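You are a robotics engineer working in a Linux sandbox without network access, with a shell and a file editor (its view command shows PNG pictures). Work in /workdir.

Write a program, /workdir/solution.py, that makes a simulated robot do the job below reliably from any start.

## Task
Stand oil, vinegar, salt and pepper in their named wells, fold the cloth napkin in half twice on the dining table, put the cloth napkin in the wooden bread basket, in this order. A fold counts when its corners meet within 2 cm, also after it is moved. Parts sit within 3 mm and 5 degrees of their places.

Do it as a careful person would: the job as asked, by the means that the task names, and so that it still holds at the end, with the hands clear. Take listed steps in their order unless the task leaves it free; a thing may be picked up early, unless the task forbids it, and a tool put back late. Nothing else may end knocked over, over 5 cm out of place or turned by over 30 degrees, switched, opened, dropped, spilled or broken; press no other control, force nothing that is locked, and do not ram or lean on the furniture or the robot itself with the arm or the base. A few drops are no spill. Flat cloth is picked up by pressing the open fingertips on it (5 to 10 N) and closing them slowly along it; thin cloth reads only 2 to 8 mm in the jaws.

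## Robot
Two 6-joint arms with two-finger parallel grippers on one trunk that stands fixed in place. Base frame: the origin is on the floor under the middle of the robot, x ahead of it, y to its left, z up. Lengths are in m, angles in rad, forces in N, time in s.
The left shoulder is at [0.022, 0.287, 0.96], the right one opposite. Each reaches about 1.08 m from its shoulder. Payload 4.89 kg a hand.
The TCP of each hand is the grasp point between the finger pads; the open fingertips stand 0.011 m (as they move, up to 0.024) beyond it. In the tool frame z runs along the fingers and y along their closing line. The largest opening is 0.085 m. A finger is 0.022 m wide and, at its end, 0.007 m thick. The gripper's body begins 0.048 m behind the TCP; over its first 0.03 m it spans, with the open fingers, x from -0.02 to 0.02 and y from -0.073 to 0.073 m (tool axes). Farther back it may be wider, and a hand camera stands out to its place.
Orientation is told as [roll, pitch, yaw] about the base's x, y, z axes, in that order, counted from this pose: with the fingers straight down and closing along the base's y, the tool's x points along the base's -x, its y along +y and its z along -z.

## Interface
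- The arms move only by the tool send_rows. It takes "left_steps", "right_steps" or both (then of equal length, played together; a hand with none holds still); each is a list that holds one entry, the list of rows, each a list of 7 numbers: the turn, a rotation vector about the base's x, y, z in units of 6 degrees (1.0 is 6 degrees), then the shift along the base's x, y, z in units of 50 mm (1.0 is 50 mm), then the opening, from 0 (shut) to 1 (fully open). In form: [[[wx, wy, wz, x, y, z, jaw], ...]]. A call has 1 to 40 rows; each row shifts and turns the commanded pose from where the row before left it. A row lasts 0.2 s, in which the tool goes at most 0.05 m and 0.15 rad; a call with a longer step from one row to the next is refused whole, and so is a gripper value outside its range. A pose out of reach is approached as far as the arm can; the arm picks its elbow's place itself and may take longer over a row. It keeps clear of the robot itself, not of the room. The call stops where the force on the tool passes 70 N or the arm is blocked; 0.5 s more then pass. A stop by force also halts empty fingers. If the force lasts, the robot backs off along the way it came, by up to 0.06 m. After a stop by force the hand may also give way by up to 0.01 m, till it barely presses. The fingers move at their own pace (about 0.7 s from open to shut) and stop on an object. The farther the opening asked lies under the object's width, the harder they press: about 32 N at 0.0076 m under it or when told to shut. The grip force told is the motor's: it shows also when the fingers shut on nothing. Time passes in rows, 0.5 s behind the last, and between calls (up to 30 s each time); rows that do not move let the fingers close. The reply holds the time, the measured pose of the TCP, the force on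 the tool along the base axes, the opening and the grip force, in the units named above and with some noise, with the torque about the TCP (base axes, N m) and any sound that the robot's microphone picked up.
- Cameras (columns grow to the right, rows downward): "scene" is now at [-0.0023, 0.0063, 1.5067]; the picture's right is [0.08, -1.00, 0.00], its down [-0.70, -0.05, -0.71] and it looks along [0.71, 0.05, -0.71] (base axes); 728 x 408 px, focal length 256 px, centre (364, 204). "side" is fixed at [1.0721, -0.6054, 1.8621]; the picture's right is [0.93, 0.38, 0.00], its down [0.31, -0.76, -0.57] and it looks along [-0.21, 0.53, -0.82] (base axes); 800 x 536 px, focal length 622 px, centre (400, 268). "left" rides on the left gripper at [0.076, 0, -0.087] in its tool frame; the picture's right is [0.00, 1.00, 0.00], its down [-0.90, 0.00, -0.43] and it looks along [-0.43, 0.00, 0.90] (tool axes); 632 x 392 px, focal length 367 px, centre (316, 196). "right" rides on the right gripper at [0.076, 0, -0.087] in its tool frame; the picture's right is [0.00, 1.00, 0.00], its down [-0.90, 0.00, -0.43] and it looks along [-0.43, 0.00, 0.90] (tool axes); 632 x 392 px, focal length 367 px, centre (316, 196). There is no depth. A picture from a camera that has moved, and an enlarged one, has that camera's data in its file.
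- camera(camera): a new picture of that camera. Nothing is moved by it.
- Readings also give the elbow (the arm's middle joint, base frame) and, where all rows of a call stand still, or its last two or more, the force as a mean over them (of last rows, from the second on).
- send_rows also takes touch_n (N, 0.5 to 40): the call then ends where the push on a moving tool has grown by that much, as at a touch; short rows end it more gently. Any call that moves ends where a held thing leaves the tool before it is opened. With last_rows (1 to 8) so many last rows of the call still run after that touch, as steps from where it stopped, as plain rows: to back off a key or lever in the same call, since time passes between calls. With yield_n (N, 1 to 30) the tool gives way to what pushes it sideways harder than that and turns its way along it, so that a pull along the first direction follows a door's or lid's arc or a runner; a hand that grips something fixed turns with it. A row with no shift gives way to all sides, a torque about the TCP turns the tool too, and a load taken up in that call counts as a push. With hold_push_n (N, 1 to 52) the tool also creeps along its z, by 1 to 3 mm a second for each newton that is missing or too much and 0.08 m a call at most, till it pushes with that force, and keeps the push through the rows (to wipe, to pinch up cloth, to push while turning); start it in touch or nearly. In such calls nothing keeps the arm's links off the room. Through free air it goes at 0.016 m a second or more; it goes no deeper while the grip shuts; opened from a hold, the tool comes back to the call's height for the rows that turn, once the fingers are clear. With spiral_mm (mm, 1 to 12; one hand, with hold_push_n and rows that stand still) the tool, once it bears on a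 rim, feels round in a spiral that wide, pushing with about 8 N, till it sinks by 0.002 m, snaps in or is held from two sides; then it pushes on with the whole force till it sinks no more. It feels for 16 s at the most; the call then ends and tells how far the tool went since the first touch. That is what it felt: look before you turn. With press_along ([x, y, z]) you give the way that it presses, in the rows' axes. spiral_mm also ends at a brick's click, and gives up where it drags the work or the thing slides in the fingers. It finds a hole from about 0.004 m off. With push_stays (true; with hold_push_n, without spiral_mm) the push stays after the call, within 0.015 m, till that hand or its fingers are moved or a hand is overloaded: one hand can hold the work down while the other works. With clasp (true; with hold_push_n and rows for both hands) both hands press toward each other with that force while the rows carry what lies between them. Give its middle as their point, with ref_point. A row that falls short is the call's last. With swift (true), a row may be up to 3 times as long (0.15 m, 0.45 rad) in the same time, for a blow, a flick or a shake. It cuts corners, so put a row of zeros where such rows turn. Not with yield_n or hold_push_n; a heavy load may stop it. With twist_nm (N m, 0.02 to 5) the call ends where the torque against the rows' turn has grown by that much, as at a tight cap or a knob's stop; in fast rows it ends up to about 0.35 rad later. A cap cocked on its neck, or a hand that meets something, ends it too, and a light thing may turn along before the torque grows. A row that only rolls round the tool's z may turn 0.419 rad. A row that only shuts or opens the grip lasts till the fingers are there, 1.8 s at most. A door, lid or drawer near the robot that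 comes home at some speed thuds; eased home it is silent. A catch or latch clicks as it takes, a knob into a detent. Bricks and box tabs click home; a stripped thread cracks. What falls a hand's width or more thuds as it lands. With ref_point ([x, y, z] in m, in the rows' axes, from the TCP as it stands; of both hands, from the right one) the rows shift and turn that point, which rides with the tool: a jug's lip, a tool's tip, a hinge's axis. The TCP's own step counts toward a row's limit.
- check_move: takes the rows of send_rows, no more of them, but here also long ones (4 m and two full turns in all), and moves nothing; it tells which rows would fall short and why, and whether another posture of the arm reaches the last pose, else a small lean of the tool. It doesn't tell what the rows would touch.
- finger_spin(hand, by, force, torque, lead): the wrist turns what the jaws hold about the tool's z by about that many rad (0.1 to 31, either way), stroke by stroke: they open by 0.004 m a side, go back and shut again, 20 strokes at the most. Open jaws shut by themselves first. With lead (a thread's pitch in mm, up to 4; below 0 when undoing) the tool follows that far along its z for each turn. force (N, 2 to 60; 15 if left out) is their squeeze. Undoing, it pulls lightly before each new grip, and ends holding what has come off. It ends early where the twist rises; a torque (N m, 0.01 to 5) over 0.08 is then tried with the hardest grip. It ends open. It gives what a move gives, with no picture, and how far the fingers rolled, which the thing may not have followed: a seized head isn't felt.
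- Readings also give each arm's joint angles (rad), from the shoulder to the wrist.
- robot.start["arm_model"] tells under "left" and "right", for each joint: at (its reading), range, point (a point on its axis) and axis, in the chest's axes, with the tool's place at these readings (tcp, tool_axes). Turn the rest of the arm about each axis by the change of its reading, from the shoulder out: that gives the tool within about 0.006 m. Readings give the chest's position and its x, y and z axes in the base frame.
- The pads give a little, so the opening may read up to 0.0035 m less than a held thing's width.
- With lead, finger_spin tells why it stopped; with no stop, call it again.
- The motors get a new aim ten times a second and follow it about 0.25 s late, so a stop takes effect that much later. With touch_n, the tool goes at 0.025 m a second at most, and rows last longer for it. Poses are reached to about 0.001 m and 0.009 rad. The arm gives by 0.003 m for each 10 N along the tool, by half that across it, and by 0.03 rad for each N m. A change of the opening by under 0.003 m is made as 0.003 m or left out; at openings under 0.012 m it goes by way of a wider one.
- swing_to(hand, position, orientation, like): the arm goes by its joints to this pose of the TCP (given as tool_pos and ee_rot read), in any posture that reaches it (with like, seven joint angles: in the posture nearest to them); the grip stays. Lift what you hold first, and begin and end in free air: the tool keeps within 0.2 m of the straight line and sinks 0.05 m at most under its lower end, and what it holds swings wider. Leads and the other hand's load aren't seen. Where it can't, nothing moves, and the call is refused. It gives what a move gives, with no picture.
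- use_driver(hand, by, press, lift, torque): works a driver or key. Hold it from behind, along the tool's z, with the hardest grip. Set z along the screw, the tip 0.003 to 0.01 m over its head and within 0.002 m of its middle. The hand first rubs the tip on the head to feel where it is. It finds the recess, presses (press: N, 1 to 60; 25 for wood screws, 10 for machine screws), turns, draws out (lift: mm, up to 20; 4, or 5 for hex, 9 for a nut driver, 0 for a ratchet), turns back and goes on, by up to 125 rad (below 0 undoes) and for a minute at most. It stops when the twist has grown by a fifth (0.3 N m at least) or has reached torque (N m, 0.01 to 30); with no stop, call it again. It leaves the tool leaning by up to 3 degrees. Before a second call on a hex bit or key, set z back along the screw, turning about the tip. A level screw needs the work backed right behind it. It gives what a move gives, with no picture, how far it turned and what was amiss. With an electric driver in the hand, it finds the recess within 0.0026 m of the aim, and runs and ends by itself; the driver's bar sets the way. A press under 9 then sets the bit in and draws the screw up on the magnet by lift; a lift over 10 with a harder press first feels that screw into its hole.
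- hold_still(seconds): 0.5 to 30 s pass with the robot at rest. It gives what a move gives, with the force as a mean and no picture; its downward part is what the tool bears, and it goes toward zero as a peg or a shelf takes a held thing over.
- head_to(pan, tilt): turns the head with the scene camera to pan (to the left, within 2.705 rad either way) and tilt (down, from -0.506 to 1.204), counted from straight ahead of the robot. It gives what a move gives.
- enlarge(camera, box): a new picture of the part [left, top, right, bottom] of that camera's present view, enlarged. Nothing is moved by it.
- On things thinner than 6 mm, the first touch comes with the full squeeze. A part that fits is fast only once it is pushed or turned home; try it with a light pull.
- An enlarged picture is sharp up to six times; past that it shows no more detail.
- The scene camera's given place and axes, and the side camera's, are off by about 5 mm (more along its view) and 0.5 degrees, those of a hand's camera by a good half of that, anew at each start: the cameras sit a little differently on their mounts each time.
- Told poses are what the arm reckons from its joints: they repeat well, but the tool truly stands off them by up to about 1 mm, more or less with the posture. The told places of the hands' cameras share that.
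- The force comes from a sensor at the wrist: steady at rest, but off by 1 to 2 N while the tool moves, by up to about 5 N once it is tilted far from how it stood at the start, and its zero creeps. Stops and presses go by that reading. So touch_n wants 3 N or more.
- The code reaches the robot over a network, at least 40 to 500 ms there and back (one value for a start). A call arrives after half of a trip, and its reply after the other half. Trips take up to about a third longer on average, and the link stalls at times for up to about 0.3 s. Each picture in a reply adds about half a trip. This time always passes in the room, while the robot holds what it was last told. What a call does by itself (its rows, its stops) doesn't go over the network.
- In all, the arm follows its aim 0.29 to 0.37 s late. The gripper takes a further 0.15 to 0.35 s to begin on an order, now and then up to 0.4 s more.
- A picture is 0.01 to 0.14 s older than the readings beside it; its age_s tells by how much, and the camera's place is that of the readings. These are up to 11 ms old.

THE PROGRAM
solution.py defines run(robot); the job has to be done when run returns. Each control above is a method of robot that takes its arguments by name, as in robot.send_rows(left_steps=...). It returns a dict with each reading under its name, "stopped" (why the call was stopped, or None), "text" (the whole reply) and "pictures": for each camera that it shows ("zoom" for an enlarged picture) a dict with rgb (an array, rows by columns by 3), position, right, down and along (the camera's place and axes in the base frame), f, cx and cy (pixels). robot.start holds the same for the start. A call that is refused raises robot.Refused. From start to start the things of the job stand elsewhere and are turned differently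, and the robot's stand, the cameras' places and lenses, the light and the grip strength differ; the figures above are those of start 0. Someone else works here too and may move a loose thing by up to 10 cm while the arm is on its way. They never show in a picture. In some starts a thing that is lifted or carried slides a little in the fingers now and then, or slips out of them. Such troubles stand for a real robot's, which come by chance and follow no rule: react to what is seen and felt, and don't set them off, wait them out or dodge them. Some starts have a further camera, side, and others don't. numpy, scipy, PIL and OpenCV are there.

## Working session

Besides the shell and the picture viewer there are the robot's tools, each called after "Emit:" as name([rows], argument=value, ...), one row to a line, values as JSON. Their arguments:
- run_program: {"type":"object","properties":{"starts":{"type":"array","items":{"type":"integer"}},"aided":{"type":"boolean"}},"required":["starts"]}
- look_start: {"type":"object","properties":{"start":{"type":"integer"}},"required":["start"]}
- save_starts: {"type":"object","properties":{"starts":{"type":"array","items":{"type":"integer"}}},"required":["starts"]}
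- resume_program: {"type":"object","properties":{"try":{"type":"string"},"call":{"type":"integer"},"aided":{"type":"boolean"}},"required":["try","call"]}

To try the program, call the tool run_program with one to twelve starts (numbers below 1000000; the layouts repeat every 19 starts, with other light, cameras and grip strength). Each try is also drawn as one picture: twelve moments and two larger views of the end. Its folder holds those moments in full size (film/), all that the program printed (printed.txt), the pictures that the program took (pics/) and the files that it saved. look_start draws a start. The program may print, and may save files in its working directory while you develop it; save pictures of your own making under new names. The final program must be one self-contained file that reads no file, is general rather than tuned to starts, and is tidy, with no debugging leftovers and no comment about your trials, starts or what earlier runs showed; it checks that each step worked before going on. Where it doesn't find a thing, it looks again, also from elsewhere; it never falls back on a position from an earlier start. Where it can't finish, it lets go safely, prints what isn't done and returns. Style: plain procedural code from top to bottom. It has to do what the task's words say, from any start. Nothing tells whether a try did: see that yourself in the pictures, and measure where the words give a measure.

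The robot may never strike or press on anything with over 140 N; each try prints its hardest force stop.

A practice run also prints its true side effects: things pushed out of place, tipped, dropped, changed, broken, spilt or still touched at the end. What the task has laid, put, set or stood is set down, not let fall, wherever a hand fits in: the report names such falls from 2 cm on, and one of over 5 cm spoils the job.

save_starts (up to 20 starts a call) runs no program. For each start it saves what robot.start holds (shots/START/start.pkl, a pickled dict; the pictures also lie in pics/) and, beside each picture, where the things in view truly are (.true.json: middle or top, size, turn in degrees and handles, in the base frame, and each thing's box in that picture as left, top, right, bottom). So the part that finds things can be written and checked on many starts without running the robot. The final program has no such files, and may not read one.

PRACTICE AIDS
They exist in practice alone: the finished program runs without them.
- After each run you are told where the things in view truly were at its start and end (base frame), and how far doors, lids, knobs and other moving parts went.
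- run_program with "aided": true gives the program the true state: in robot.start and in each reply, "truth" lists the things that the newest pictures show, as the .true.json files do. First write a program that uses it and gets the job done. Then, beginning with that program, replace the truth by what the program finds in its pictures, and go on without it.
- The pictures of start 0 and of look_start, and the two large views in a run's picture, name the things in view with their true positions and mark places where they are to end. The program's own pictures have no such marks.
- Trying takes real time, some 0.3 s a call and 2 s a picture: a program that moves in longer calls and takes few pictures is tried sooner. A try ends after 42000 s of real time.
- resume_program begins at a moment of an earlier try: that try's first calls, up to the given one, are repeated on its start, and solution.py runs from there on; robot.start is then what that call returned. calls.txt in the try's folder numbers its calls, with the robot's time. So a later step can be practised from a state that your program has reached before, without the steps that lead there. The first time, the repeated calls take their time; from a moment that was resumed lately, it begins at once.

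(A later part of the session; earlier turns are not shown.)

```bash
cd /workdir; python3 -c "
import pickle,json,glob
for s in range(20):
    d=pickle.load(open(f'shots/{s}/start.pkl','rb'))
    print(s, list(d['pictures'].keys()), d['left_tool_pos'], d['right_tool_pos'], d.get('head pan, tilt'), d['pictures']['scene']['f'], d['pictures']['left']['f'],d['pictures']['right']['f'], d['pictures']['scene']['position'])
    seen={}
    for f in glob.glob(f'shots/{s}/pics/*.true.json'):
        t=json.load(open(f))
        t=t if isinstance(t,list) else t.get('things',t)
        for o in t:
            seen[o['name']]=o
    for n in sorted(seen):
        o=seen[n]; print('    ',{k:v for k,v in o.items() if k!='box'})
"
```

```text
0 ['scene', 'right', 'left', 'side'] [0.6351, 0.1159, 1.0452] [0.5084, -0.3637, 1.0906] [0.075, 0.784] 255.7 367.0 367.0 [-0.0023  0.0063  1.5067]
     {'name': 'cloth napkin', 'centre': [0.821, 0.051, 0.751], 'corners': [[0.952, 0.217, 0.751], [0.651, 0.177, 0.751], [0.686, -0.125, 0.751], [0.985, -0.085, 0.751]], 'top_z': 0.752, 'own_corners': [[0.686, -0.125, 0.751], [0.985, -0.085, 0.751], [0.952, 0.217, 0.751], [0.651, 0.177, 0.751]], 'lies_open': 1.0}
     {'name': 'cruet stand', 'centre': [0.72, -0.24, 0.779], 'size': [0.14, 0.144, 0.026], 'yaw': -90.0, 'tilt': 0, 'foot_top_z': [0.766, 0.792]}
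     {'name': 'dining table', 'top': [1.0, 0.05, 0.75], 'size': [0.76, 0.98], 'yaw': 0.0}
     {'name': 'oil cruet', 'centre': [0.925, -0.285, 0.816], 'size': [0.04, 0.04, 0.1], 'yaw': 0.0, 'tilt': 0, 'foot_top_z': [0.766, 0.866]}
     {'name': 'pepper pot', 'centre': [0.85, -0.285, 0.803], 'size': [0.04, 0.04, 0.075], 'yaw': 0.0, 'tilt': 0, 'foot_top_z': [0.766, 0.841]}
     {'name': 'salt cellar', 'centre': [0.925, -0.195, 0.803], 'size': [0.04, 0.04, 0.075], 'yaw': 0.0, 'tilt': 0, 'foot_top_z': [0.766, 0.841]}
     {'name': 'vinegar cruet', 'centre': [0.85, -0.195, 0.816], 'size': [0.04, 0.04, 0.1], 'yaw': 0.0, 'tilt': 0, 'foot_top_z': [0.766, 0.866]}
     {'name': 'wooden bread basket', 'centre': [0.824, 0.378, 0.77], 'size': [0.23, 0.23, 0.04], 'yaw': -54.0, 'tilt': 0, 'foot_top_z': [0.75, 0.79]}
1 ['scene', 'right', 'left', 'side'] [0.6182, 0.0987, 1.0147] [0.5446, -0.3826, 1.0556] [0.101, 0.791] 258.9 367.0 367.0 [-0.0029  0.0084  1.506 ]
     {'name': 'cloth napkin', 'centre': [0.821, 0.051, 0.751], 'corners': [[0.952, 0.217, 0.751], [0.651, 0.177, 0.751], [0.686, -0.125, 0.751], [0.985, -0.085, 0.751]], 'top_z': 0.752, 'own_corners': [[0.686, -0.125, 0.751], [0.985, -0.085, 0.751], [0.952, 0.217, 0.751], [0.651, 0.177, 0.751]], 'lies_open': 1.0}
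     {'name': 'cruet board', 'centre': [0.8, -0.24, 0.758], 'size': [0.18, 0.32, 0.016], 'yaw': -90.0, 'tilt': 0, 'foot_top_z': [0.75, 0.766]}
     {'name': 'cruet stand', 'centre': [0.72, -0.24, 0.779], 'size': [0.14, 0.144, 0.026], 'yaw': -90.0, 'tilt': 0, 'foot_top_z': [0.766, 0.792]}
     {'name': 'dining table', 'top': [1.0, 0.05, 0.75], 'size': [0.76, 0.98], 'yaw': 0.0}
     {'name': 'oil cruet', 'centre': [0.925, -0.285, 0.816], 'size': [0.04, 0.04, 0.1], 'yaw': 0.0, 'tilt': 0, 'foot_top_z': [0.766, 0.866]}
     {'name': 'pepper pot', 'centre': [0.85, -0.285, 0.803], 'size': [0.04, 0.04, 0.075], 'yaw': 0.0, 'tilt': 0, 'foot_top_z': [0.766, 0.841]}
     {'name': 'salt cellar', 'centre': [0.925, -0.195, 0.803], 'size': [0.04, 0.04, 0.075], 'yaw': 0.0, 'tilt': 0, 'foot_top_z': [0.766, 0.841]}
     {'name': 'vinegar cruet', 'centre': [0.85, -0.195, 0.816], 'size': [0.04, 0.04, 0.1], 'yaw': 0.0, 'tilt': 0, 'foot_top_z': [0.766, 0.866]}
     {'name': 'wooden bread basket', 'centre': [0.828, 0.387, 0.77], 'size': [0.23, 0.23, 0.04], 'yaw': -104.0, 'tilt': 0, 'foot_top_z': [0.75, 0.79]}
2 ['scene', 'right', 'left', 'side'] [0.5532, 0.0893, 1.085] [0.6452, -0.4249, 1.0393] [-0.009, 0.733] 268.7 367.0 367.0 [ 3.000e-04 -8.000e-04  1.511e+00]
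     {'name': 'cloth napkin', 'centre': [0.821, 0.051, 0.751], 'corners': [[0.952, 0.217, 0.751], [0.651, 0.177, 0.751], [0.686, -0.125, 0.751], [0.985, -0.085, 0.751]], 'top_z': 0.752, 'own_corners': [[0.686, -0.125, 0.751], [0.985, -0.085, 0.751], [0.952, 0.217, 0.751], [0.651, 0.177, 0.751]], 'lies_open': 1.0}
     {'name': 'cruet board', 'centre': [0.8, -0.24, 0.758], 'size': [0.18, 0.32, 0.016], 'yaw': -90.0, 'tilt': 0, 'foot_top_z': [0.75, 0.766]}
     {'name': 'cruet stand', 'centre': [0.72, -0.24, 0.779], 'size': [0.14, 0.144, 0.026], 'yaw': -90.0, 'tilt': 0, 'foot_top_z': [0.766, 0.792]}
     {'name': 'dining table', 'top': [1.0, 0.05, 0.75], 'size': [0.76, 0.98], 'yaw': 0.0}
     {'name': 'oil cruet', 'centre': [0.925, -0.285, 0.816], 'size': [0.04, 0.04, 0.1], 'yaw': 0.0, 'tilt': 0, 'foot_top_z': [0.766, 0.866]}
     {'name': 'pepper pot', 'centre': [0.85, -0.285, 0.803], 'size': [0.04, 0.04, 0.075], 'yaw': 0.0, 'tilt': 0, 'foot_top_z': [0.766, 0.841]}
     {'name': 'salt cellar', 'centre': [0.925, -0.195, 0.803], 'size': [0.04, 0.04, 0.075], 'yaw': 0.0, 'tilt': 0, 'foot_top_z': [0.766, 0.841]}
     {'name': 'vinegar cruet', 'centre': [0.85, -0.195, 0.816], 'size': [0.04, 0.04, 0.1], 'yaw': 0.0, 'tilt': 0, 'foot_top_z': [0.766, 0.866]}
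     {'name': 'wooden bread basket', 'top': [0.8, 0.367, 0.754], 'size': [0.214, 0.214], 'yaw': -72.0}
3 ['scene', 'right', 'left', 'side'] [0.6025, 0.1543, 1.1066] [0.6402, -0.45, 1.011] [0.082, 0.785] 248.7 367.0 367.0 [-0.0024  0.0069  1.5066]
     {'name': 'cloth napkin', 'centre': [0.821, 0.051, 0.751], 'corners': [[0.952, 0.217, 0.751], [0.651, 0.177, 0.751], [0.686, -0.125, 0.751], [0.985, -0.085, 0.751]], 'top_z': 0.752, 'own_corners': [[0.686, -0.125, 0.751], [0.985, -0.085, 0.751], [0.952, 0.217, 0.751], [0.651, 0.177, 0.751]], 'lies_open': 1.0}
     {'name': 'cruet board', 'centre': [0.8, -0.24, 0.758], 'size': [0.18, 0.32, 0.016], 'yaw': -90.0, 'tilt': 0, 'foot_top_z': [0.75, 0.766]}
     {'name': 'cruet stand', 'centre': [0.72, -0.24, 0.779], 'size': [0.14, 0.144, 0.026], 'yaw': -90.0, 'tilt': 0, 'foot_top_z': [0.766, 0.792]}
     {'name': 'dining table', 'top': [1.0, 0.05, 0.75], 'size': [0.76, 0.98], 'yaw': 0.0}
     {'name': 'oil cruet', 'centre': [0.925, -0.285, 0.816], 'size': [0.04, 0.04, 0.1], 'yaw': 0.0, 'tilt': 0, 'foot_top_z': [0.766, 0.866]}
     {'name': 'pepper pot', 'centre': [0.85, -0.285, 0.803], 'size': [0.04, 0.04, 0.075], 'yaw': 0.0, 'tilt': 0, 'foot_top_z': [0.766, 0.841]}
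     {'name': 'salt cellar', 'centre': [0.925, -0.195, 0.803], 'size': [0.04, 0.04, 0.075], 'yaw': 0.0, 'tilt': 0, 'foot_top_z': [0.766, 0.841]}
     {'name': 'vinegar cruet', 'centre': [0.85, -0.195, 0.816], 'size': [0.04, 0.04, 0.1], 'yaw': 0.0, 'tilt': 0, 'foot_top_z': [0.766, 0.866]}
     {'name': 'wooden bread basket', 'top': [0.808, 0.389, 0.754], 'size': [0.214, 0.214], 'yaw': -73.0}
4 ['scene', 'right', 'left', 'side'] [0.5498, 0.1086, 1.116] [0.5713, -0.3641, 1.0424] [0.044, 0.757] 257.5 367.0 367.0 [-1.0000e-04  3.7000e-03  1.5082e+00]
     {'name': 'cloth napkin', 'centre': [0.821, 0.051, 0.751], 'corners': [[0.952, 0.217, 0.751], [0.651, 0.177, 0.751], [0.686, -0.125, 0.751], [0.985, -0.085, 0.751]], 'top_z': 0.752, 'own_corners': [[0.686, -0.125, 0.751], [0.985, -0.085, 0.751], [0.952, 0.217, 0.751], [0.651, 0.177, 0.751]], 'lies_open': 1.0}
     {'name': 'cruet board', 'centre': [0.8, -0.24, 0.758], 'size': [0.18, 0.32, 0.016], 'yaw': -90.0, 'tilt': 0, 'foot_top_z': [0.75, 0.766]}
     {'name': 'cruet stand', 'centre': [0.72, -0.24, 0.779], 'size': [0.14, 0.144, 0.026], 'yaw': -90.0, 'tilt': 0, 'foot_top_z': [0.766, 0.792]}
     {'name': 'dining table', 'top': [1.0, 0.05, 0.75], 'size': [0.76, 0.98], 'yaw': 0.0}
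     {'name': 'oil cruet', 'centre': [0.925, -0.285, 0.816], 'size': [0.04, 0.04, 0.1], 'yaw': 0.0, 'tilt': 0, 'foot_top_z': [0.766, 0.866]}
     {'name': 'pepper pot', 'centre': [0.85, -0.285, 0.803], 'size': [0.04, 0.04, 0.075], 'yaw': 0.0, 'tilt': 0, 'foot_top_z': [0.766, 0.841]}
     {'name': 'salt cellar', 'centre': [0.925, -0.195, 0.803], 'size': [0.04, 0.04, 0.075], 'yaw': 0.0, 'tilt': 0, 'foot_top_z': [0.766, 0.841]}
     {'name': 'vinegar cruet', 'centre': [0.85, -0.195, 0.816], 'size': [0.04, 0.04, 0.1], 'yaw': 0.0, 'tilt': 0, 'foot_top_z': [0.766, 0.866]}
     {'name': 'wooden bread basket', 'top': [0.771, 0.339, 0.754], 'size': [0.214, 0.214], 'yaw': -75.0}
5 ['scene', 'right', 'left', 'side'] [0.5563, 0.0694, 1.0728] [0.5332, -0.3076, 1.089] [0.077, 0.749] 261.7 367.0 367.0 [-7.0000e-04  6.6000e-03  1.5097e+00]
     {'name': 'cloth napkin', 'centre': [0.821, 0.051, 0.751], 'corners': [[0.952, 0.217, 0.751], [0.651, 0.177, 0.751], [0.686, -0.125, 0.751], [0.985, -0.085, 0.751]], 'top_z': 0.752, 'own_corners': [[0.686, -0.125, 0.751], [0.985, -0.085, 0.751], [0.952, 0.217, 0.751], [0.651, 0.177, 0.751]], 'lies_open': 1.0}
     {'name': 'cruet board', 'centre': [0.8, -0.24, 0.758], 'size': [0.18, 0.32, 0.016], 'yaw': -90.0, 'tilt': 0, 'foot_top_z': [0.75, 0.766]}
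     {'name': 'cruet stand', 'centre': [0.72, -0.24, 0.779], 'size': [0.14, 0.144, 0.026], 'yaw': -90.0, 'tilt': 0, 'foot_top_z': [0.766, 0.792]}
     {'name': 'dining table', 'top': [1.0, 0.05, 0.75], 'size': [0.76, 0.98], 'yaw': 0.0}
     {'name': 'oil cruet', 'centre': [0.925, -0.285, 0.816], 'size': [0.04, 0.04, 0.1], 'yaw': 0.0, 'tilt': 0, 'foot_top_z': [0.766, 0.866]}
     {'name': 'pepper pot', 'centre': [0.85, -0.285, 0.803], 'size': [0.04, 0.04, 0.075], 'yaw': 0.0, 'tilt': 0, 'foot_top_z': [0.766, 0.841]}
     {'name': 'salt cellar', 'centre': [0.925, -0.195, 0.803], 'size': [0.04, 0.04, 0.075], 'yaw': 0.0, 'tilt': 0, 'foot_top_z': [0.766, 0.841]}
     {'name': 'vinegar cruet', 'centre': [0.85, -0.195, 0.816], 'size': [0.04, 0.04, 0.1], 'yaw': 0.0, 'tilt': 0, 'foot_top_z': [0.766, 0.866]}
     {'name': 'wooden bread basket', 'top': [0.789, 0.403, 0.754], 'size': [0.214, 0.214], 'yaw': -66.0}
6 ['scene', 'right', 'left', 'side'] [0.5773, 0.1452, 1.0431] [0.5277, -0.4334, 1.0567] [-0.002, 0.771] 327.1 367.0 367.0 [-1.5000e-03 -2.0000e-04  1.5077e+00]
     {'name': 'cloth napkin', 'centre': [0.821, 0.051, 0.751], 'corners': [[0.951, 0.217, 0.751], [0.651, 0.177, 0.751], [0.686, -0.125, 0.751], [0.985, -0.085, 0.751]], 'top_z': 0.754, 'own_corners': [[0.686, -0.125, 0.751], [0.985, -0.085, 0.751], [0.951, 0.217, 0.751], [0.651, 0.177, 0.751]], 'lies_open': 1.0}
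     {'name': 'cruet board', 'centre': [0.8, -0.24, 0.758], 'size': [0.18, 0.32, 0.016], 'yaw': -90.0, 'tilt': 0, 'foot_top_z': [0.75, 0.766]}
     {'name': 'cruet stand', 'centre': [0.72, -0.24, 0.779], 'size': [0.14, 0.144, 0.026], 'yaw': -90.0, 'tilt': 0, 'foot_top_z': [0.766, 0.792]}
     {'name': 'dining table', 'top': [1.0, 0.05, 0.75], 'size': [0.76, 0.98], 'yaw': 0.0}
     {'name': 'oil cruet', 'centre': [0.925, -0.285, 0.816], 'size': [0.04, 0.04, 0.1], 'yaw': 0.0, 'tilt': 0, 'foot_top_z': [0.766, 0.866]}
     {'name': 'pepper pot', 'centre': [0.85, -0.285, 0.803], 'size': [0.04, 0.04, 0.075], 'yaw': 0.0, 'tilt': 0, 'foot_top_z': [0.766, 0.841]}
     {'name': 'salt cellar', 'centre': [0.925, -0.195, 0.803], 'size': [0.04, 0.04, 0.075], 'yaw': 0.0, 'tilt': 0, 'foot_top_z': [0.766, 0.841]}
     {'name': 'vinegar cruet', 'centre': [0.85, -0.195, 0.816], 'size': [0.04, 0.04, 0.1], 'yaw': 0.0, 'tilt': 0, 'foot_top_z': [0.766, 0.866]}
     {'name': 'wooden bread basket', 'centre': [0.793, 0.338, 0.77], 'size': [0.23, 0.23, 0.04], 'yaw': -101.0, 'tilt': 0, 'foot_top_z': [0.75, 0.79]}
7 ['scene', 'right', 'left', 'side'] [0.5409, 0.1469, 1.0962] [0.536, -0.3187, 1.0429] [0.003, 0.749] 290.6 367.0 367.0 [-4.0000e-04  3.0000e-04  1.5097e+00]
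     {'name': 'cloth napkin', 'centre': [0.821, 0.051, 0.751], 'corners': [[0.952, 0.217, 0.751], [0.651, 0.177, 0.751], [0.686, -0.125, 0.751], [0.985, -0.085, 0.751]], 'top_z': 0.752, 'own_corners': [[0.686, -0.125, 0.751], [0.985, -0.085, 0.751], [0.952, 0.217, 0.751], [0.651, 0.177, 0.751]], 'lies_open': 1.0}
     {'name': 'cruet board', 'centre': [0.8, -0.24, 0.758], 'size': [0.18, 0.32, 0.016], 'yaw': -90.0, 'tilt': 0, 'foot_top_z': [0.75, 0.766]}
     {'name': 'cruet stand', 'centre': [0.72, -0.24, 0.779], 'size': [0.14, 0.144, 0.026], 'yaw': -90.0, 'tilt': 0, 'foot_top_z': [0.766, 0.792]}
     {'name': 'dining table', 'top': [1.0, 0.05, 0.75], 'size': [0.76, 0.98], 'yaw': 0.0}
     {'name': 'oil cruet', 'centre': [0.925, -0.285, 0.816], 'size': [0.04, 0.04, 0.1], 'yaw': 0.0, 'tilt': 0, 'foot_top_z': [0.766, 0.866]}
     {'name': 'pepper pot', 'centre': [0.85, -0.285, 0.803], 'size': [0.04, 0.04, 0.075], 'yaw': 0.0, 'tilt': 0, 'foot_top_z': [0.766, 0.841]}
     {'name': 'salt cellar', 'centre': [0.925, -0.195, 0.803], 'size': [0.04, 0.04, 0.075], 'yaw': 0.0, 'tilt': 0, 'foot_top_z': [0.766, 0.841]}
     {'name': 'vinegar cruet', 'centre': [0.85, -0.195, 0.816], 'size': [0.04, 0.04, 0.1], 'yaw': 0.0, 'tilt': 0, 'foot_top_z': [0.766, 0.866]}
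     {'name': 'wooden bread basket', 'top': [0.778, 0.388, 0.754], 'size': [0.214, 0.214], 'yaw': -64.0}
8 ['scene', 'right', 'left', 'side'] [0.5453, 0.1312, 1.056] [0.5371, -0.3005, 1.0271] [0.129, 0.81] 280.1 367.0 367.0 [-0.0041  0.0107  1.5045]
     {'name': 'cloth napkin', 'centre': [0.821, 0.051, 0.751], 'corners': [[0.952, 0.217, 0.751], [0.651, 0.177, 0.751], [0.686, -0.125, 0.751], [0.985, -0.085, 0.751]], 'top_z': 0.752, 'own_corners': [[0.686, -0.125, 0.751], [0.985, -0.085, 0.751], [0.952, 0.217, 0.751], [0.651, 0.177, 0.751]], 'lies_open': 1.0}
     {'name': 'cruet board', 'centre': [0.8, -0.24, 0.758], 'size': [0.18, 0.32, 0.016], 'yaw': -90.0, 'tilt': 0, 'foot_top_z': [0.75, 0.766]}
     {'name': 'cruet stand', 'centre': [0.72, -0.24, 0.779], 'size': [0.14, 0.144, 0.026], 'yaw': -90.0, 'tilt': 0, 'foot_top_z': [0.766, 0.792]}
     {'name': 'dining table', 'top': [1.0, 0.05, 0.75], 'size': [0.76, 0.98], 'yaw': 0.0}
     {'name': 'oil cruet', 'centre': [0.925, -0.285, 0.816], 'size': [0.04, 0.04, 0.1], 'yaw': 0.0, 'tilt': 0, 'foot_top_z': [0.766, 0.866]}
     {'name': 'pepper pot', 'centre': [0.85, -0.285, 0.803], 'size': [0.04, 0.04, 0.075], 'yaw': 0.0, 'tilt': 0, 'foot_top_z': [0.766, 0.841]}
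     {'name': 'salt cellar', 'centre': [0.925, -0.195, 0.803], 'size': [0.04, 0.04, 0.075], 'yaw': 0.0, 'tilt': 0, 'foot_top_z': [0.766, 0.841]}
     {'name': 'vinegar cruet', 'centre': [0.85, -0.195, 0.816], 'size': [0.04, 0.04, 0.1], 'yaw': 0.0, 'tilt': 0, 'foot_top_z': [0.766, 0.866]}
     {'name': 'wooden bread basket', 'top': [0.781, 0.388, 0.754], 'size': [0.214, 0.214], 'yaw': -119.0}
9 ['scene', 'right', 'left', 'side'] [0.5499, 0.1086, 1.064] [0.6082, -0.434, 1.1058] [0.005, 0.742] 269.0 367.0 367.0 [-1.0000e-04  4.0000e-04  1.5102e+00]
     {'name': 'cloth napkin', 'centre': [0.821, 0.051, 0.751], 'corners': [[0.952, 0.217, 0.751], [0.651, 0.177, 0.751], [0.686, -0.125, 0.751], [0.985, -0.085, 0.751]], 'top_z': 0.752, 'own_corners': [[0.686, -0.125, 0.751], [0.985, -0.085, 0.751], [0.952, 0.217, 0.751], [0.651, 0.177, 0.751]], 'lies_open': 1.0}
     {'name': 'cruet board', 'centre': [0.8, -0.24, 0.758], 'size': [0.18, 0.32, 0.016], 'yaw': -90.0, 'tilt': 0, 'foot_top_z': [0.75, 0.766]}
     {'name': 'cruet stand', 'centre': [0.72, -0.24, 0.779], 'size': [0.14, 0.144, 0.026], 'yaw': -90.0, 'tilt': 0, 'foot_top_z': [0.766, 0.792]}
     {'name': 'dining table', 'top': [1.0, 0.05, 0.75], 'size': [0.76, 0.98], 'yaw': 0.0}
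     {'name': 'oil cruet', 'centre': [0.925, -0.285, 0.816], 'size': [0.04, 0.04, 0.1], 'yaw': 0.0, 'tilt': 0, 'foot_top_z': [0.766, 0.866]}
     {'name': 'pepper pot', 'centre': [0.85, -0.285, 0.803], 'size': [0.04, 0.04, 0.075], 'yaw': 0.0, 'tilt': 0, 'foot_top_z': [0.766, 0.841]}
     {'name': 'salt cellar', 'centre': [0.925, -0.195, 0.803], 'size': [0.04, 0.04, 0.075], 'yaw': 0.0, 'tilt': 0, 'foot_top_z': [0.766, 0.841]}
     {'name': 'vinegar cruet', 'centre': [0.85, -0.195, 0.816], 'size': [0.04, 0.04, 0.1], 'yaw': 0.0, 'tilt': 0, 'foot_top_z': [0.766, 0.866]}
< truncated lines 99-101 >
...en': 1.0}
     {'name': 'cruet board', 'centre': [0.8, -0.24, 0.758], 'size': [0.18, 0.32, 0.016], 'yaw': -90.0, 'tilt': 0, 'foot_top_z': [0.75, 0.766]}
     {'name': 'cruet stand', 'centre': [0.72, -0.24, 0.779], 'size': [0.14, 0.144, 0.026], 'yaw': -90.0, 'tilt': 0, 'foot_top_z': [0.766, 0.792]}
     {'name': 'dining table', 'top': [1.0, 0.05, 0.75], 'size': [0.76, 0.98], 'yaw': 0.0}
     {'name': 'oil cruet', 'centre': [0.925, -0.285, 0.816], 'size': [0.04, 0.04, 0.1], 'yaw': 0.0, 'tilt': 0, 'foot_top_z': [0.766, 0.866]}
     {'name': 'pepper pot', 'centre': [0.85, -0.285, 0.803], 'size': [0.04, 0.04, 0.075], 'yaw': 0.0, 'tilt': 0, 'foot_top_z': [0.766, 0.841]}
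     {'name': 'salt cellar', 'centre': [0.925, -0.195, 0.803], 'size': [0.04, 0.04, 0.075], 'yaw': 0.0, 'tilt': 0, 'foot_top_z': [0.766, 0.841]}
     {'name': 'vinegar cruet', 'centre': [0.85, -0.195, 0.816], 'size': [0.04, 0.04, 0.1], 'yaw': 0.0, 'tilt': 0, 'foot_top_z': [0.766, 0.866]}
     {'name': 'wooden bread basket', 'centre': [0.746, 0.381, 0.77], 'size': [0.23, 0.23, 0.04], 'yaw': -83.0, 'tilt': 0, 'foot_top_z': [0.75, 0.79]}
11 ['scene', 'right', 'left', 'side'] [0.6775, 0.2045, 1.0374] [0.5753, -0.4622, 1.0581] [0.037, 0.756] 284.5 367.0 367.0 [-9.0000e-04  3.1000e-03  1.5091e+00]
     {'name': 'cloth napkin', 'centre': [0.821, 0.051, 0.751], 'corners': [[0.952, 0.217, 0.751], [0.651, 0.177, 0.751], [0.686, -0.125, 0.751], [0.985, -0.085, 0.751]], 'top_z': 0.752, 'own_corners': [[0.686, -0.125, 0.751], [0.985, -0.085, 0.751], [0.952, 0.217, 0.751], [0.651, 0.177, 0.751]], 'lies_open': 1.0}
     {'name': 'cruet board', 'centre': [0.8, -0.24, 0.758], 'size': [0.18, 0.32, 0.016], 'yaw': -90.0, 'tilt': 0, 'foot_top_z': [0.75, 0.766]}
     {'name': 'cruet stand', 'centre': [0.72, -0.24, 0.779], 'size': [0.14, 0.144, 0.026], 'yaw': -90.0, 'tilt': 0, 'foot_top_z': [0.766, 0.792]}
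     {'name': 'dining table', 'top': [1.0, 0.05, 0.75], 'size': [0.76, 0.98], 'yaw': 0.0}
     {'name': 'oil cruet', 'centre': [0.925, -0.285, 0.816], 'size': [0.04, 0.04, 0.1], 'yaw': 0.0, 'tilt': 0, 'foot_top_z': [0.766, 0.866]}
     {'name': 'pepper pot', 'centre': [0.85, -0.285, 0.803], 'size': [0.04, 0.04, 0.075], 'yaw': 0.0, 'tilt': 0, 'foot_top_z': [0.766, 0.841]}
     {'name': 'salt cellar', 'centre': [0.925, -0.195, 0.803], 'size': [0.04, 0.04, 0.075], 'yaw': 0.0, 'tilt': 0, 'foot_top_z': [0.766, 0.841]}
     {'name': 'vinegar cruet', 'centre': [0.85, -0.195, 0.816], 'size': [0.04, 0.04, 0.1], 'yaw': 0.0, 'tilt': 0, 'foot_top_z': [0.766, 0.866]}
     {'name': 'wooden bread basket', 'centre': [0.82, 0.366, 0.77], 'size': [0.23, 0.23, 0.04], 'yaw': -85.0, 'tilt': 0, 'foot_top_z': [0.75, 0.79]}
12 ['scene', 'right', 'left', 'side'] [0.5388, 0.157, 1.0125] [0.5507, -0.3848, 1.0562] [0.138, 0.798] 265.7 367.0 367.0 [-0.0035  0.0114  1.5056]
     {'name': 'cloth napkin', 'centre': [0.821, 0.051, 0.751], 'corners': [[0.952, 0.217, 0.751], [0.651, 0.177, 0.751], [0.686, -0.125, 0.751], [0.985, -0.085, 0.751]], 'top_z': 0.752, 'own_corners': [[0.686, -0.125, 0.751], [0.985, -0.085, 0.751], [0.952, 0.217, 0.751], [0.651, 0.177, 0.751]], 'lies_open': 1.0}
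     {'name': 'cruet board', 'centre': [0.8, -0.24, 0.758], 'size': [0.18, 0.32, 0.016], 'yaw': -90.0, 'tilt': 0, 'foot_top_z': [0.75, 0.766]}
     {'name': 'cruet stand', 'centre': [0.72, -0.24, 0.779], 'size': [0.14, 0.144, 0.026], 'yaw': -90.0, 'tilt': 0, 'foot_top_z': [0.766, 0.792]}
     {'name': 'dining table', 'top': [1.0, 0.05, 0.75], 'size': [0.76, 0.98], 'yaw': 0.0}
     {'name': 'oil cruet', 'centre': [0.925, -0.285, 0.816], 'size': [0.04, 0.04, 0.1], 'yaw': 0.0, 'tilt': 0, 'foot_top_z': [0.766, 0.866]}
     {'name': 'pepper pot', 'centre': [0.85, -0.285, 0.803], 'size': [0.04, 0.04, 0.075], 'yaw': 0.0, 'tilt': 0, 'foot_top_z': [0.766, 0.841]}
     {'name': 'salt cellar', 'centre': [0.925, -0.195, 0.803], 'size': [0.04, 0.04, 0.075], 'yaw': 0.0, 'tilt': 0, 'foot_top_z': [0.766, 0.841]}
     {'name': 'vinegar cruet', 'centre': [0.85, -0.195, 0.816], 'size': [0.04, 0.04, 0.1], 'yaw': 0.0, 'tilt': 0, 'foot_top_z': [0.766, 0.866]}
     {'name': 'wooden bread basket', 'centre': [0.751, 0.364, 0.77], 'size': [0.23, 0.23, 0.04], 'yaw': -91.0, 'tilt': 0, 'foot_top_z': [0.75, 0.79]}
13 ['scene', 'right', 'left', 'side'] [0.6428, 0.1976, 1.0484] [0.5423, -0.3688, 1.1064] [0.188, 0.593] 295.4 367.0 367.0 [0.0039 0.0171 1.5234]
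     {'name': 'cloth napkin', 'centre': [0.821, 0.051, 0.751], 'corners': [[0.952, 0.217, 0.751], [0.651, 0.177, 0.751], [0.686, -0.125, 0.751], [0.985, -0.085, 0.751]], 'top_z': 0.752, 'own_corners': [[0.686, -0.125, 0.751], [0.985, -0.085, 0.751], [0.952, 0.217, 0.751], [0.651, 0.177, 0.751]], 'lies_open': 1.0}
     {'name': 'cruet stand', 'centre': [0.72, -0.24, 0.779], 'size': [0.14, 0.144, 0.026], 'yaw': -90.0, 'tilt': 0, 'foot_top_z': [0.766, 0.792]}
     {'name': 'dining table', 'top': [1.0, 0.05, 0.75], 'size': [0.76, 0.98], 'yaw': 0.0}
     {'name': 'oil cruet', 'centre': [0.925, -0.285, 0.816], 'size': [0.04, 0.04, 0.1], 'yaw': 0.0, 'tilt': 0, 'foot_top_z': [0.766, 0.866]}
     {'name': 'pepper pot', 'centre': [0.85, -0.285, 0.803], 'size': [0.04, 0.04, 0.075], 'yaw': 0.0, 'tilt': 0, 'foot_top_z': [0.766, 0.841]}
     {'name': 'salt cellar', 'centre': [0.925, -0.195, 0.803], 'size': [0.04, 0.04, 0.075], 'yaw': 0.0, 'tilt': 0, 'foot_top_z': [0.766, 0.841]}
     {'name': 'vinegar cruet', 'centre': [0.85, -0.195, 0.816], 'size': [0.04, 0.04, 0.1], 'yaw': 0.0, 'tilt': 0, 'foot_top_z': [0.766, 0.866]}
     {'name': 'wooden bread basket', 'centre': [0.745, 0.385, 0.77], 'size': [0.23, 0.23, 0.04], 'yaw': -87.0, 'tilt': 0, 'foot_top_z': [0.75, 0.79]}
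14 ['scene', 'right', 'left', 'side'] [0.5536, 0.0862, 1.1098] [0.6269, -0.4638, 1.04] [0.065, 0.763] 315.5 367.0 367.0 [-1.3000e-03  5.5000e-03  1.5084e+00]
     {'name': 'cloth napkin', 'centre': [0.821, 0.051, 0.751], 'corners': [[0.952, 0.217, 0.751], [0.651, 0.177, 0.751], [0.686, -0.125, 0.751], [0.985, -0.085, 0.751]], 'top_z': 0.752, 'own_corners': [[0.686, -0.125, 0.751], [0.985, -0.085, 0.751], [0.952, 0.217, 0.751], [0.651, 0.177, 0.751]], 'lies_open': 1.0}
     {'name': 'cruet board', 'centre': [0.8, -0.24, 0.758], 'size': [0.18, 0.32, 0.016], 'yaw': -90.0, 'tilt': 0, 'foot_top_z': [0.75, 0.766]}
     {'name': 'cruet stand', 'centre': [0.72, -0.24, 0.779], 'size': [0.14, 0.144, 0.026], 'yaw': -90.0, 'tilt': 0, 'foot_top_z': [0.766, 0.792]}
     {'name': 'dining table', 'top': [1.0, 0.05, 0.75], 'size': [0.76, 0.98], 'yaw': 0.0}
     {'name': 'oil cruet', 'centre': [0.925, -0.285, 0.816], 'size': [0.04, 0.04, 0.1], 'yaw': 0.0, 'tilt': 0, 'foot_top_z': [0.766, 0.866]}
     {'name': 'pepper pot', 'centre': [0.85, -0.285, 0.803], 'size': [0.04, 0.04, 0.075], 'yaw': 0.0, 'tilt': 0, 'foot_top_z': [0.766, 0.841]}
     {'name': 'salt cellar', 'centre': [0.925, -0.195, 0.803], 'size': [0.04, 0.04, 0.075], 'yaw': 0.0, 'tilt': 0, 'foot_top_z': [0.766, 0.841]}
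     {'name': 'vinegar cruet', 'centre': [0.85, -0.195, 0.816], 'size': [0.04, 0.04, 0.1], 'yaw': 0.0, 'tilt': 0, 'foot_top_z': [0.766, 0.866]}
     {'name': 'wooden bread basket', 'top': [0.768, 0.347, 0.754], 'size': [0.214, 0.214], 'yaw': -93.0}
15 ['scene', 'right', 'left', 'side'] [0.5525, 0.0941, 1.0398] [0.5079, -0.3783, 1.0394] [0.058, 0.757] 337.5 367.0 367.0 [-1.0000e-03  4.9000e-03  1.5089e+00]
     {'name': 'cloth napkin', 'centre': [0.821, 0.051, 0.751], 'corners': [[0.952, 0.217, 0.751], [0.651, 0.177, 0.751], [0.686, -0.125, 0.751], [0.985, -0.085, 0.751]], 'top_z': 0.752, 'own_corners': [[0.686, -0.125, 0.751], [0.985, -0.085, 0.751], [0.952, 0.217, 0.751], [0.651, 0.177, 0.751]], 'lies_open': 1.0}
     {'name': 'cruet board', 'centre': [0.8, -0.24, 0.758], 'size': [0.18, 0.32, 0.016], 'yaw': -90.0, 'tilt': 0, 'foot_top_z': [0.75, 0.766]}
     {'name': 'cruet stand', 'centre': [0.72, -0.24, 0.779], 'size': [0.14, 0.144, 0.026], 'yaw': -90.0, 'tilt': 0, 'foot_top_z': [0.766, 0.792]}
     {'name': 'dining table', 'top': [1.0, 0.05, 0.75], 'size': [0.76, 0.98], 'yaw': 0.0}
     {'name': 'oil cruet', 'centre': [0.925, -0.285, 0.816], 'size': [0.04, 0.04, 0.1], 'yaw': 0.0, 'tilt': 0, 'foot_top_z': [0.766, 0.866]}
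     {'name': 'pepper pot', 'centre': [0.85, -0.285, 0.803], 'size': [0.04, 0.04, 0.075], 'yaw': 0.0, 'tilt': 0, 'foot_top_z': [0.766, 0.841]}
     {'name': 'salt cellar', 'centre': [0.925, -0.195, 0.803], 'size': [0.04, 0.04, 0.075], 'yaw': 0.0, 'tilt': 0, 'foot_top_z': [0.766, 0.841]}
     {'name': 'vinegar cruet', 'centre': [0.85, -0.195, 0.816], 'size': [0.04, 0.04, 0.1], 'yaw': 0.0, 'tilt': 0, 'foot_top_z': [0.766, 0.866]}
     {'name': 'wooden bread basket', 'top': [0.797, 0.402, 0.754], 'size': [0.214, 0.214], 'yaw': -113.0}
16 ['scene', 'right', 'left', 'side'] [0.5435, 0.1373, 1.1061] [0.6022, -0.4295, 1.0252] [0.087, 0.794] 253.2 367.0 367.0 [-0.0029  0.0073  1.5058]
     {'name': 'cloth napkin', 'centre': [0.821, 0.051, 0.751], 'corners': [[0.951, 0.217, 0.751], [0.651, 0.177, 0.751], [0.686, -0.125, 0.751], [0.985, -0.085, 0.751]], 'top_z': 0.753, 'own_corners': [[0.686, -0.125, 0.751], [0.985, -0.085, 0.751], [0.951, 0.217, 0.751], [0.651, 0.177, 0.751]], 'lies_open': 1.0}
     {'name': 'cruet board', 'centre': [0.8, -0.24, 0.758], 'size': [0.18, 0.32, 0.016], 'yaw': -90.0, 'tilt': 0, 'foot_top_z': [0.75, 0.766]}
     {'name': 'cruet stand', 'centre': [0.72, -0.24, 0.779], 'size': [0.14, 0.144, 0.026], 'yaw': -90.0, 'tilt': 0, 'foot_top_z': [0.766, 0.792]}
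     {'name': 'dining table', 'top': [1.0, 0.05, 0.75], 'size': [0.76, 0.98], 'yaw': 0.0}
     {'name': 'oil cruet', 'centre': [0.925, -0.285, 0.816], 'size': [0.04, 0.04, 0.1], 'yaw': 0.0, 'tilt': 0, 'foot_top_z': [0.766, 0.866]}
     {'name': 'pepper pot', 'centre': [0.85, -0.285, 0.803], 'size': [0.04, 0.04, 0.075], 'yaw': 0.0, 'tilt': 0, 'foot_top_z': [0.766, 0.841]}
     {'name': 'salt cellar', 'centre': [0.925, -0.195, 0.803], 'size': [0.04, 0.04, 0.075], 'yaw': 0.0, 'tilt': 0, 'foot_top_z': [0.766, 0.841]}
     {'name': 'vinegar cruet', 'centre': [0.85, -0.195, 0.816], 'size': [0.04, 0.04, 0.1], 'yaw': 0.0, 'tilt': 0, 'foot_top_z': [0.766, 0.866]}
     {'name': 'wooden bread basket', 'top': [0.787, 0.354, 0.754], 'size': [0.214, 0.214], 'yaw': -113.0}
17 ['scene', 'right', 'left', 'side'] [0.5418, 0.1433, 1.1005] [0.5589, -0.38, 1.0379] [0.051, 0.771] 248.0 367.0 367.0 [-0.0016  0.0043  1.5076]
     {'name': 'cloth napkin', 'centre': [0.821, 0.051, 0.751], 'corners': [[0.952, 0.217, 0.751], [0.651, 0.177, 0.751], [0.686, -0.125, 0.751], [0.985, -0.085, 0.751]], 'top_z': 0.752, 'own_corners': [[0.686, -0.125, 0.751], [0.985, -0.085, 0.751], [0.952, 0.217, 0.751], [0.651, 0.177, 0.751]], 'lies_open': 1.0}
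     {'name': 'cruet board', 'centre': [0.8, -0.24, 0.758], 'size': [0.18, 0.32, 0.016], 'yaw': -90.0, 'tilt': 0, 'foot_top_z': [0.75, 0.766]}
     {'name': 'cruet stand', 'centre': [0.72, -0.24, 0.779], 'size': [0.14, 0.144, 0.026], 'yaw': -90.0, 'tilt': 0, 'foot_top_z': [0.766, 0.792]}
     {'name': 'dining table', 'top': [1.0, 0.05, 0.75], 'size': [0.76, 0.98], 'yaw': 0.0}
     {'name': 'oil cruet', 'centre': [0.925, -0.285, 0.816], 'size': [0.04, 0.04, 0.1], 'yaw': 0.0, 'tilt': 0, 'foot_top_z': [0.766, 0.866]}
     {'name': 'pepper pot', 'centre': [0.85, -0.285, 0.803], 'size': [0.04, 0.04, 0.075], 'yaw': 0.0, 'tilt': 0, 'foot_top_z': [0.766, 0.841]}
     {'name': 'salt cellar', 'centre': [0.925, -0.195, 0.803], 'size': [0.04, 0.04, 0.075], 'yaw': 0.0, 'tilt': 0, 'foot_top_z': [0.766, 0.841]}
     {'name': 'vinegar cruet', 'centre': [0.85, -0.195, 0.816], 'size': [0.04, 0.04, 0.1], 'yaw': 0.0, 'tilt': 0, 'foot_top_z': [0.766, 0.866]}
     {'name': 'wooden bread basket', 'top': [0.799, 0.374, 0.754], 'size': [0.214, 0.214], 'yaw': -114.0}
18 ['scene', 'right', 'left', 'side'] [0.5454, 0.1294, 1.0792] [0.6816, -0.3947, 1.0619] [0.031, 0.745] 269.2 367.0 367.0 [-3.00e-04  2.60e-03  1.51e+00]
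     {'name': 'cloth napkin', 'centre': [0.821, 0.051, 0.751], 'corners': [[0.952, 0.217, 0.751], [0.651, 0.177, 0.751], [0.686, -0.125, 0.751], [0.985, -0.085, 0.751]], 'top_z': 0.752, 'own_corners': [[0.686, -0.125, 0.751], [0.985, -0.085, 0.751], [0.952, 0.217, 0.751], [0.651, 0.177, 0.751]], 'lies_open': 1.0}
     {'name': 'cruet board', 'centre': [0.8, -0.24, 0.758], 'size': [0.18, 0.32, 0.016], 'yaw': -90.0, 'tilt': 0, 'foot_top_z': [0.75, 0.766]}
     {'name': 'cruet stand', 'centre': [0.72, -0.24, 0.779], 'size': [0.14, 0.144, 0.026], 'yaw': -90.0, 'tilt': 0, 'foot_top_z': [0.766, 0.792]}
     {'name': 'dining table', 'top': [1.0, 0.05, 0.75], 'size': [0.76, 0.98], 'yaw': 0.0}
     {'name': 'oil cruet', 'centre': [0.925, -0.285, 0.816], 'size': [0.04, 0.04, 0.1], 'yaw': 0.0, 'tilt': 0, 'foot_top_z': [0.766, 0.866]}
     {'name': 'pepper pot', 'centre': [0.85, -0.285, 0.803], 'size': [0.04, 0.04, 0.075], 'yaw': 0.0, 'tilt': 0, 'foot_top_z': [0.766, 0.841]}
     {'name': 'salt cellar', 'centre': [0.925, -0.195, 0.803], 'size': [0.04, 0.04, 0.075], 'yaw': 0.0, 'tilt': 0, 'foot_top_z': [0.766, 0.841]}
     {'name': 'vinegar cruet', 'centre': [0.85, -0.195, 0.816], 'size': [0.04, 0.04, 0.1], 'yaw': 0.0, 'tilt': 0, 'foot_top_z': [0.766, 0.866]}
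     {'name': 'wooden bread basket', 'centre': [0.755, 0.343, 0.77], 'size': [0.23, 0.23, 0.04], 'yaw': -97.0, 'tilt': 0, 'foot_top_z': [0.75, 0.79]}
19 ['scene', 'right', 'left', 'side'] [0.5541, 0.0839, 1.0622] [0.6942, -0.3842, 1.0525] [0.058, 0.763] 254.0 367.0 367.0 [0.0034 0.005  1.5041]
     {'name': 'cloth napkin', 'centre': [0.821, 0.051, 0.751], 'corners': [[0.952, 0.217, 0.751], [0.651, 0.177, 0.751], [0.686, -0.125, 0.751], [0.985, -0.085, 0.751]], 'top_z': 0.752, 'own_corners': [[0.686, -0.125, 0.751], [0.985, -0.085, 0.751], [0.952, 0.217, 0.751], [0.651, 0.177, 0.751]], 'lies_open': 1.0}
     {'name': 'cruet board', 'centre': [0.8, -0.24, 0.758], 'size': [0.18, 0.32, 0.016], 'yaw': -90.0, 'tilt': 0, 'foot_top_z': [0.75, 0.766]}
     {'name': 'cruet stand', 'centre': [0.72, -0.24, 0.779], 'size': [0.14, 0.144, 0.026], 'yaw': -90.0, 'tilt': 0, 'foot_top_z': [0.766, 0.792]}
     {'name': 'dining table', 'top': [1.0, 0.05, 0.75], 'size': [0.76, 0.98], 'yaw': 0.0}
     {'name': 'oil cruet', 'centre': [0.925, -0.285, 0.816], 'size': [0.04, 0.04, 0.1], 'yaw': 0.0, 'tilt': 0, 'foot_top_z': [0.766, 0.866]}
     {'name': 'pepper pot', 'centre': [0.85, -0.285, 0.803], 'size': [0.04, 0.04, 0.075], 'yaw': 0.0, 'tilt': 0, 'foot_top_z': [0.766, 0.841]}
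     {'name': 'salt cellar', 'centre': [0.925, -0.195, 0.803], 'size': [0.04, 0.04, 0.075], 'yaw': 0.0, 'tilt': 0, 'foot_top_z': [0.766, 0.841]}
     {'name': 'vinegar cruet', 'centre': [0.85, -0.195, 0.816], 'size': [0.04, 0.04, 0.1], 'yaw': 0.0, 'tilt': 0, 'foot_top_z': [0.766, 0.866]}
     {'name': 'wooden bread basket', 'top': [0.824, 0.378, 0.754], 'size': [0.214, 0.214], 'yaw': -54.0}
```

```bash
cd /workdir; mkdir -p my; cat > mont.py <<'E'
import sys,cv2,numpy as np
def mont(files,out,cols=3,w=None,labels=None):
    ims=[cv2.imread(f) if isinstance(f,str) else f for f in files]
    w=w or ims[0].shape[1]
    h=int(ims[0].shape[0]*w/ims[0].shape[1])
    ims=[cv2.resize(i,(w,h),interpolation=cv2.INTER_AREA) for i in ims]
    for k,i in enumerate(ims):
        l=labels[k] if labels else (files[k][-28:] if isinstance(files[k],str) else str(k))
        cv2.putText(i,l,(3,14),0,0.45,(0,0,0),3);cv2.putText(i,l,(3,14),0,0.45,(0,255,255),1)
    while len(ims)%cols: ims.append(np.zeros_like(ims[0]))
    cv2.imwrite(out,np.vstack([np.hstack(ims[i:i+cols]) for i in range(0,len(ims),cols)]))
if __name__=='__main__':
    mont(sys.argv[4:],sys.argv[1],int(sys.argv[2]),int(sys.argv[3]))
E
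python3 mont.py my/side.png 5 400 $(for i in $(seq 0 19); do echo shots/$i/pics/000_side.png; done)
python3 mont.py my/scene.png 4 500 $(for i in $(seq 0 19); do echo shots/$i/pics/000_scene.png; done)
python3 mont.py my/right.png 4 480 $(for i in $(seq 0 19); do echo shots/$i/pics/000_right.png; done)
```

```text
(no output)
```

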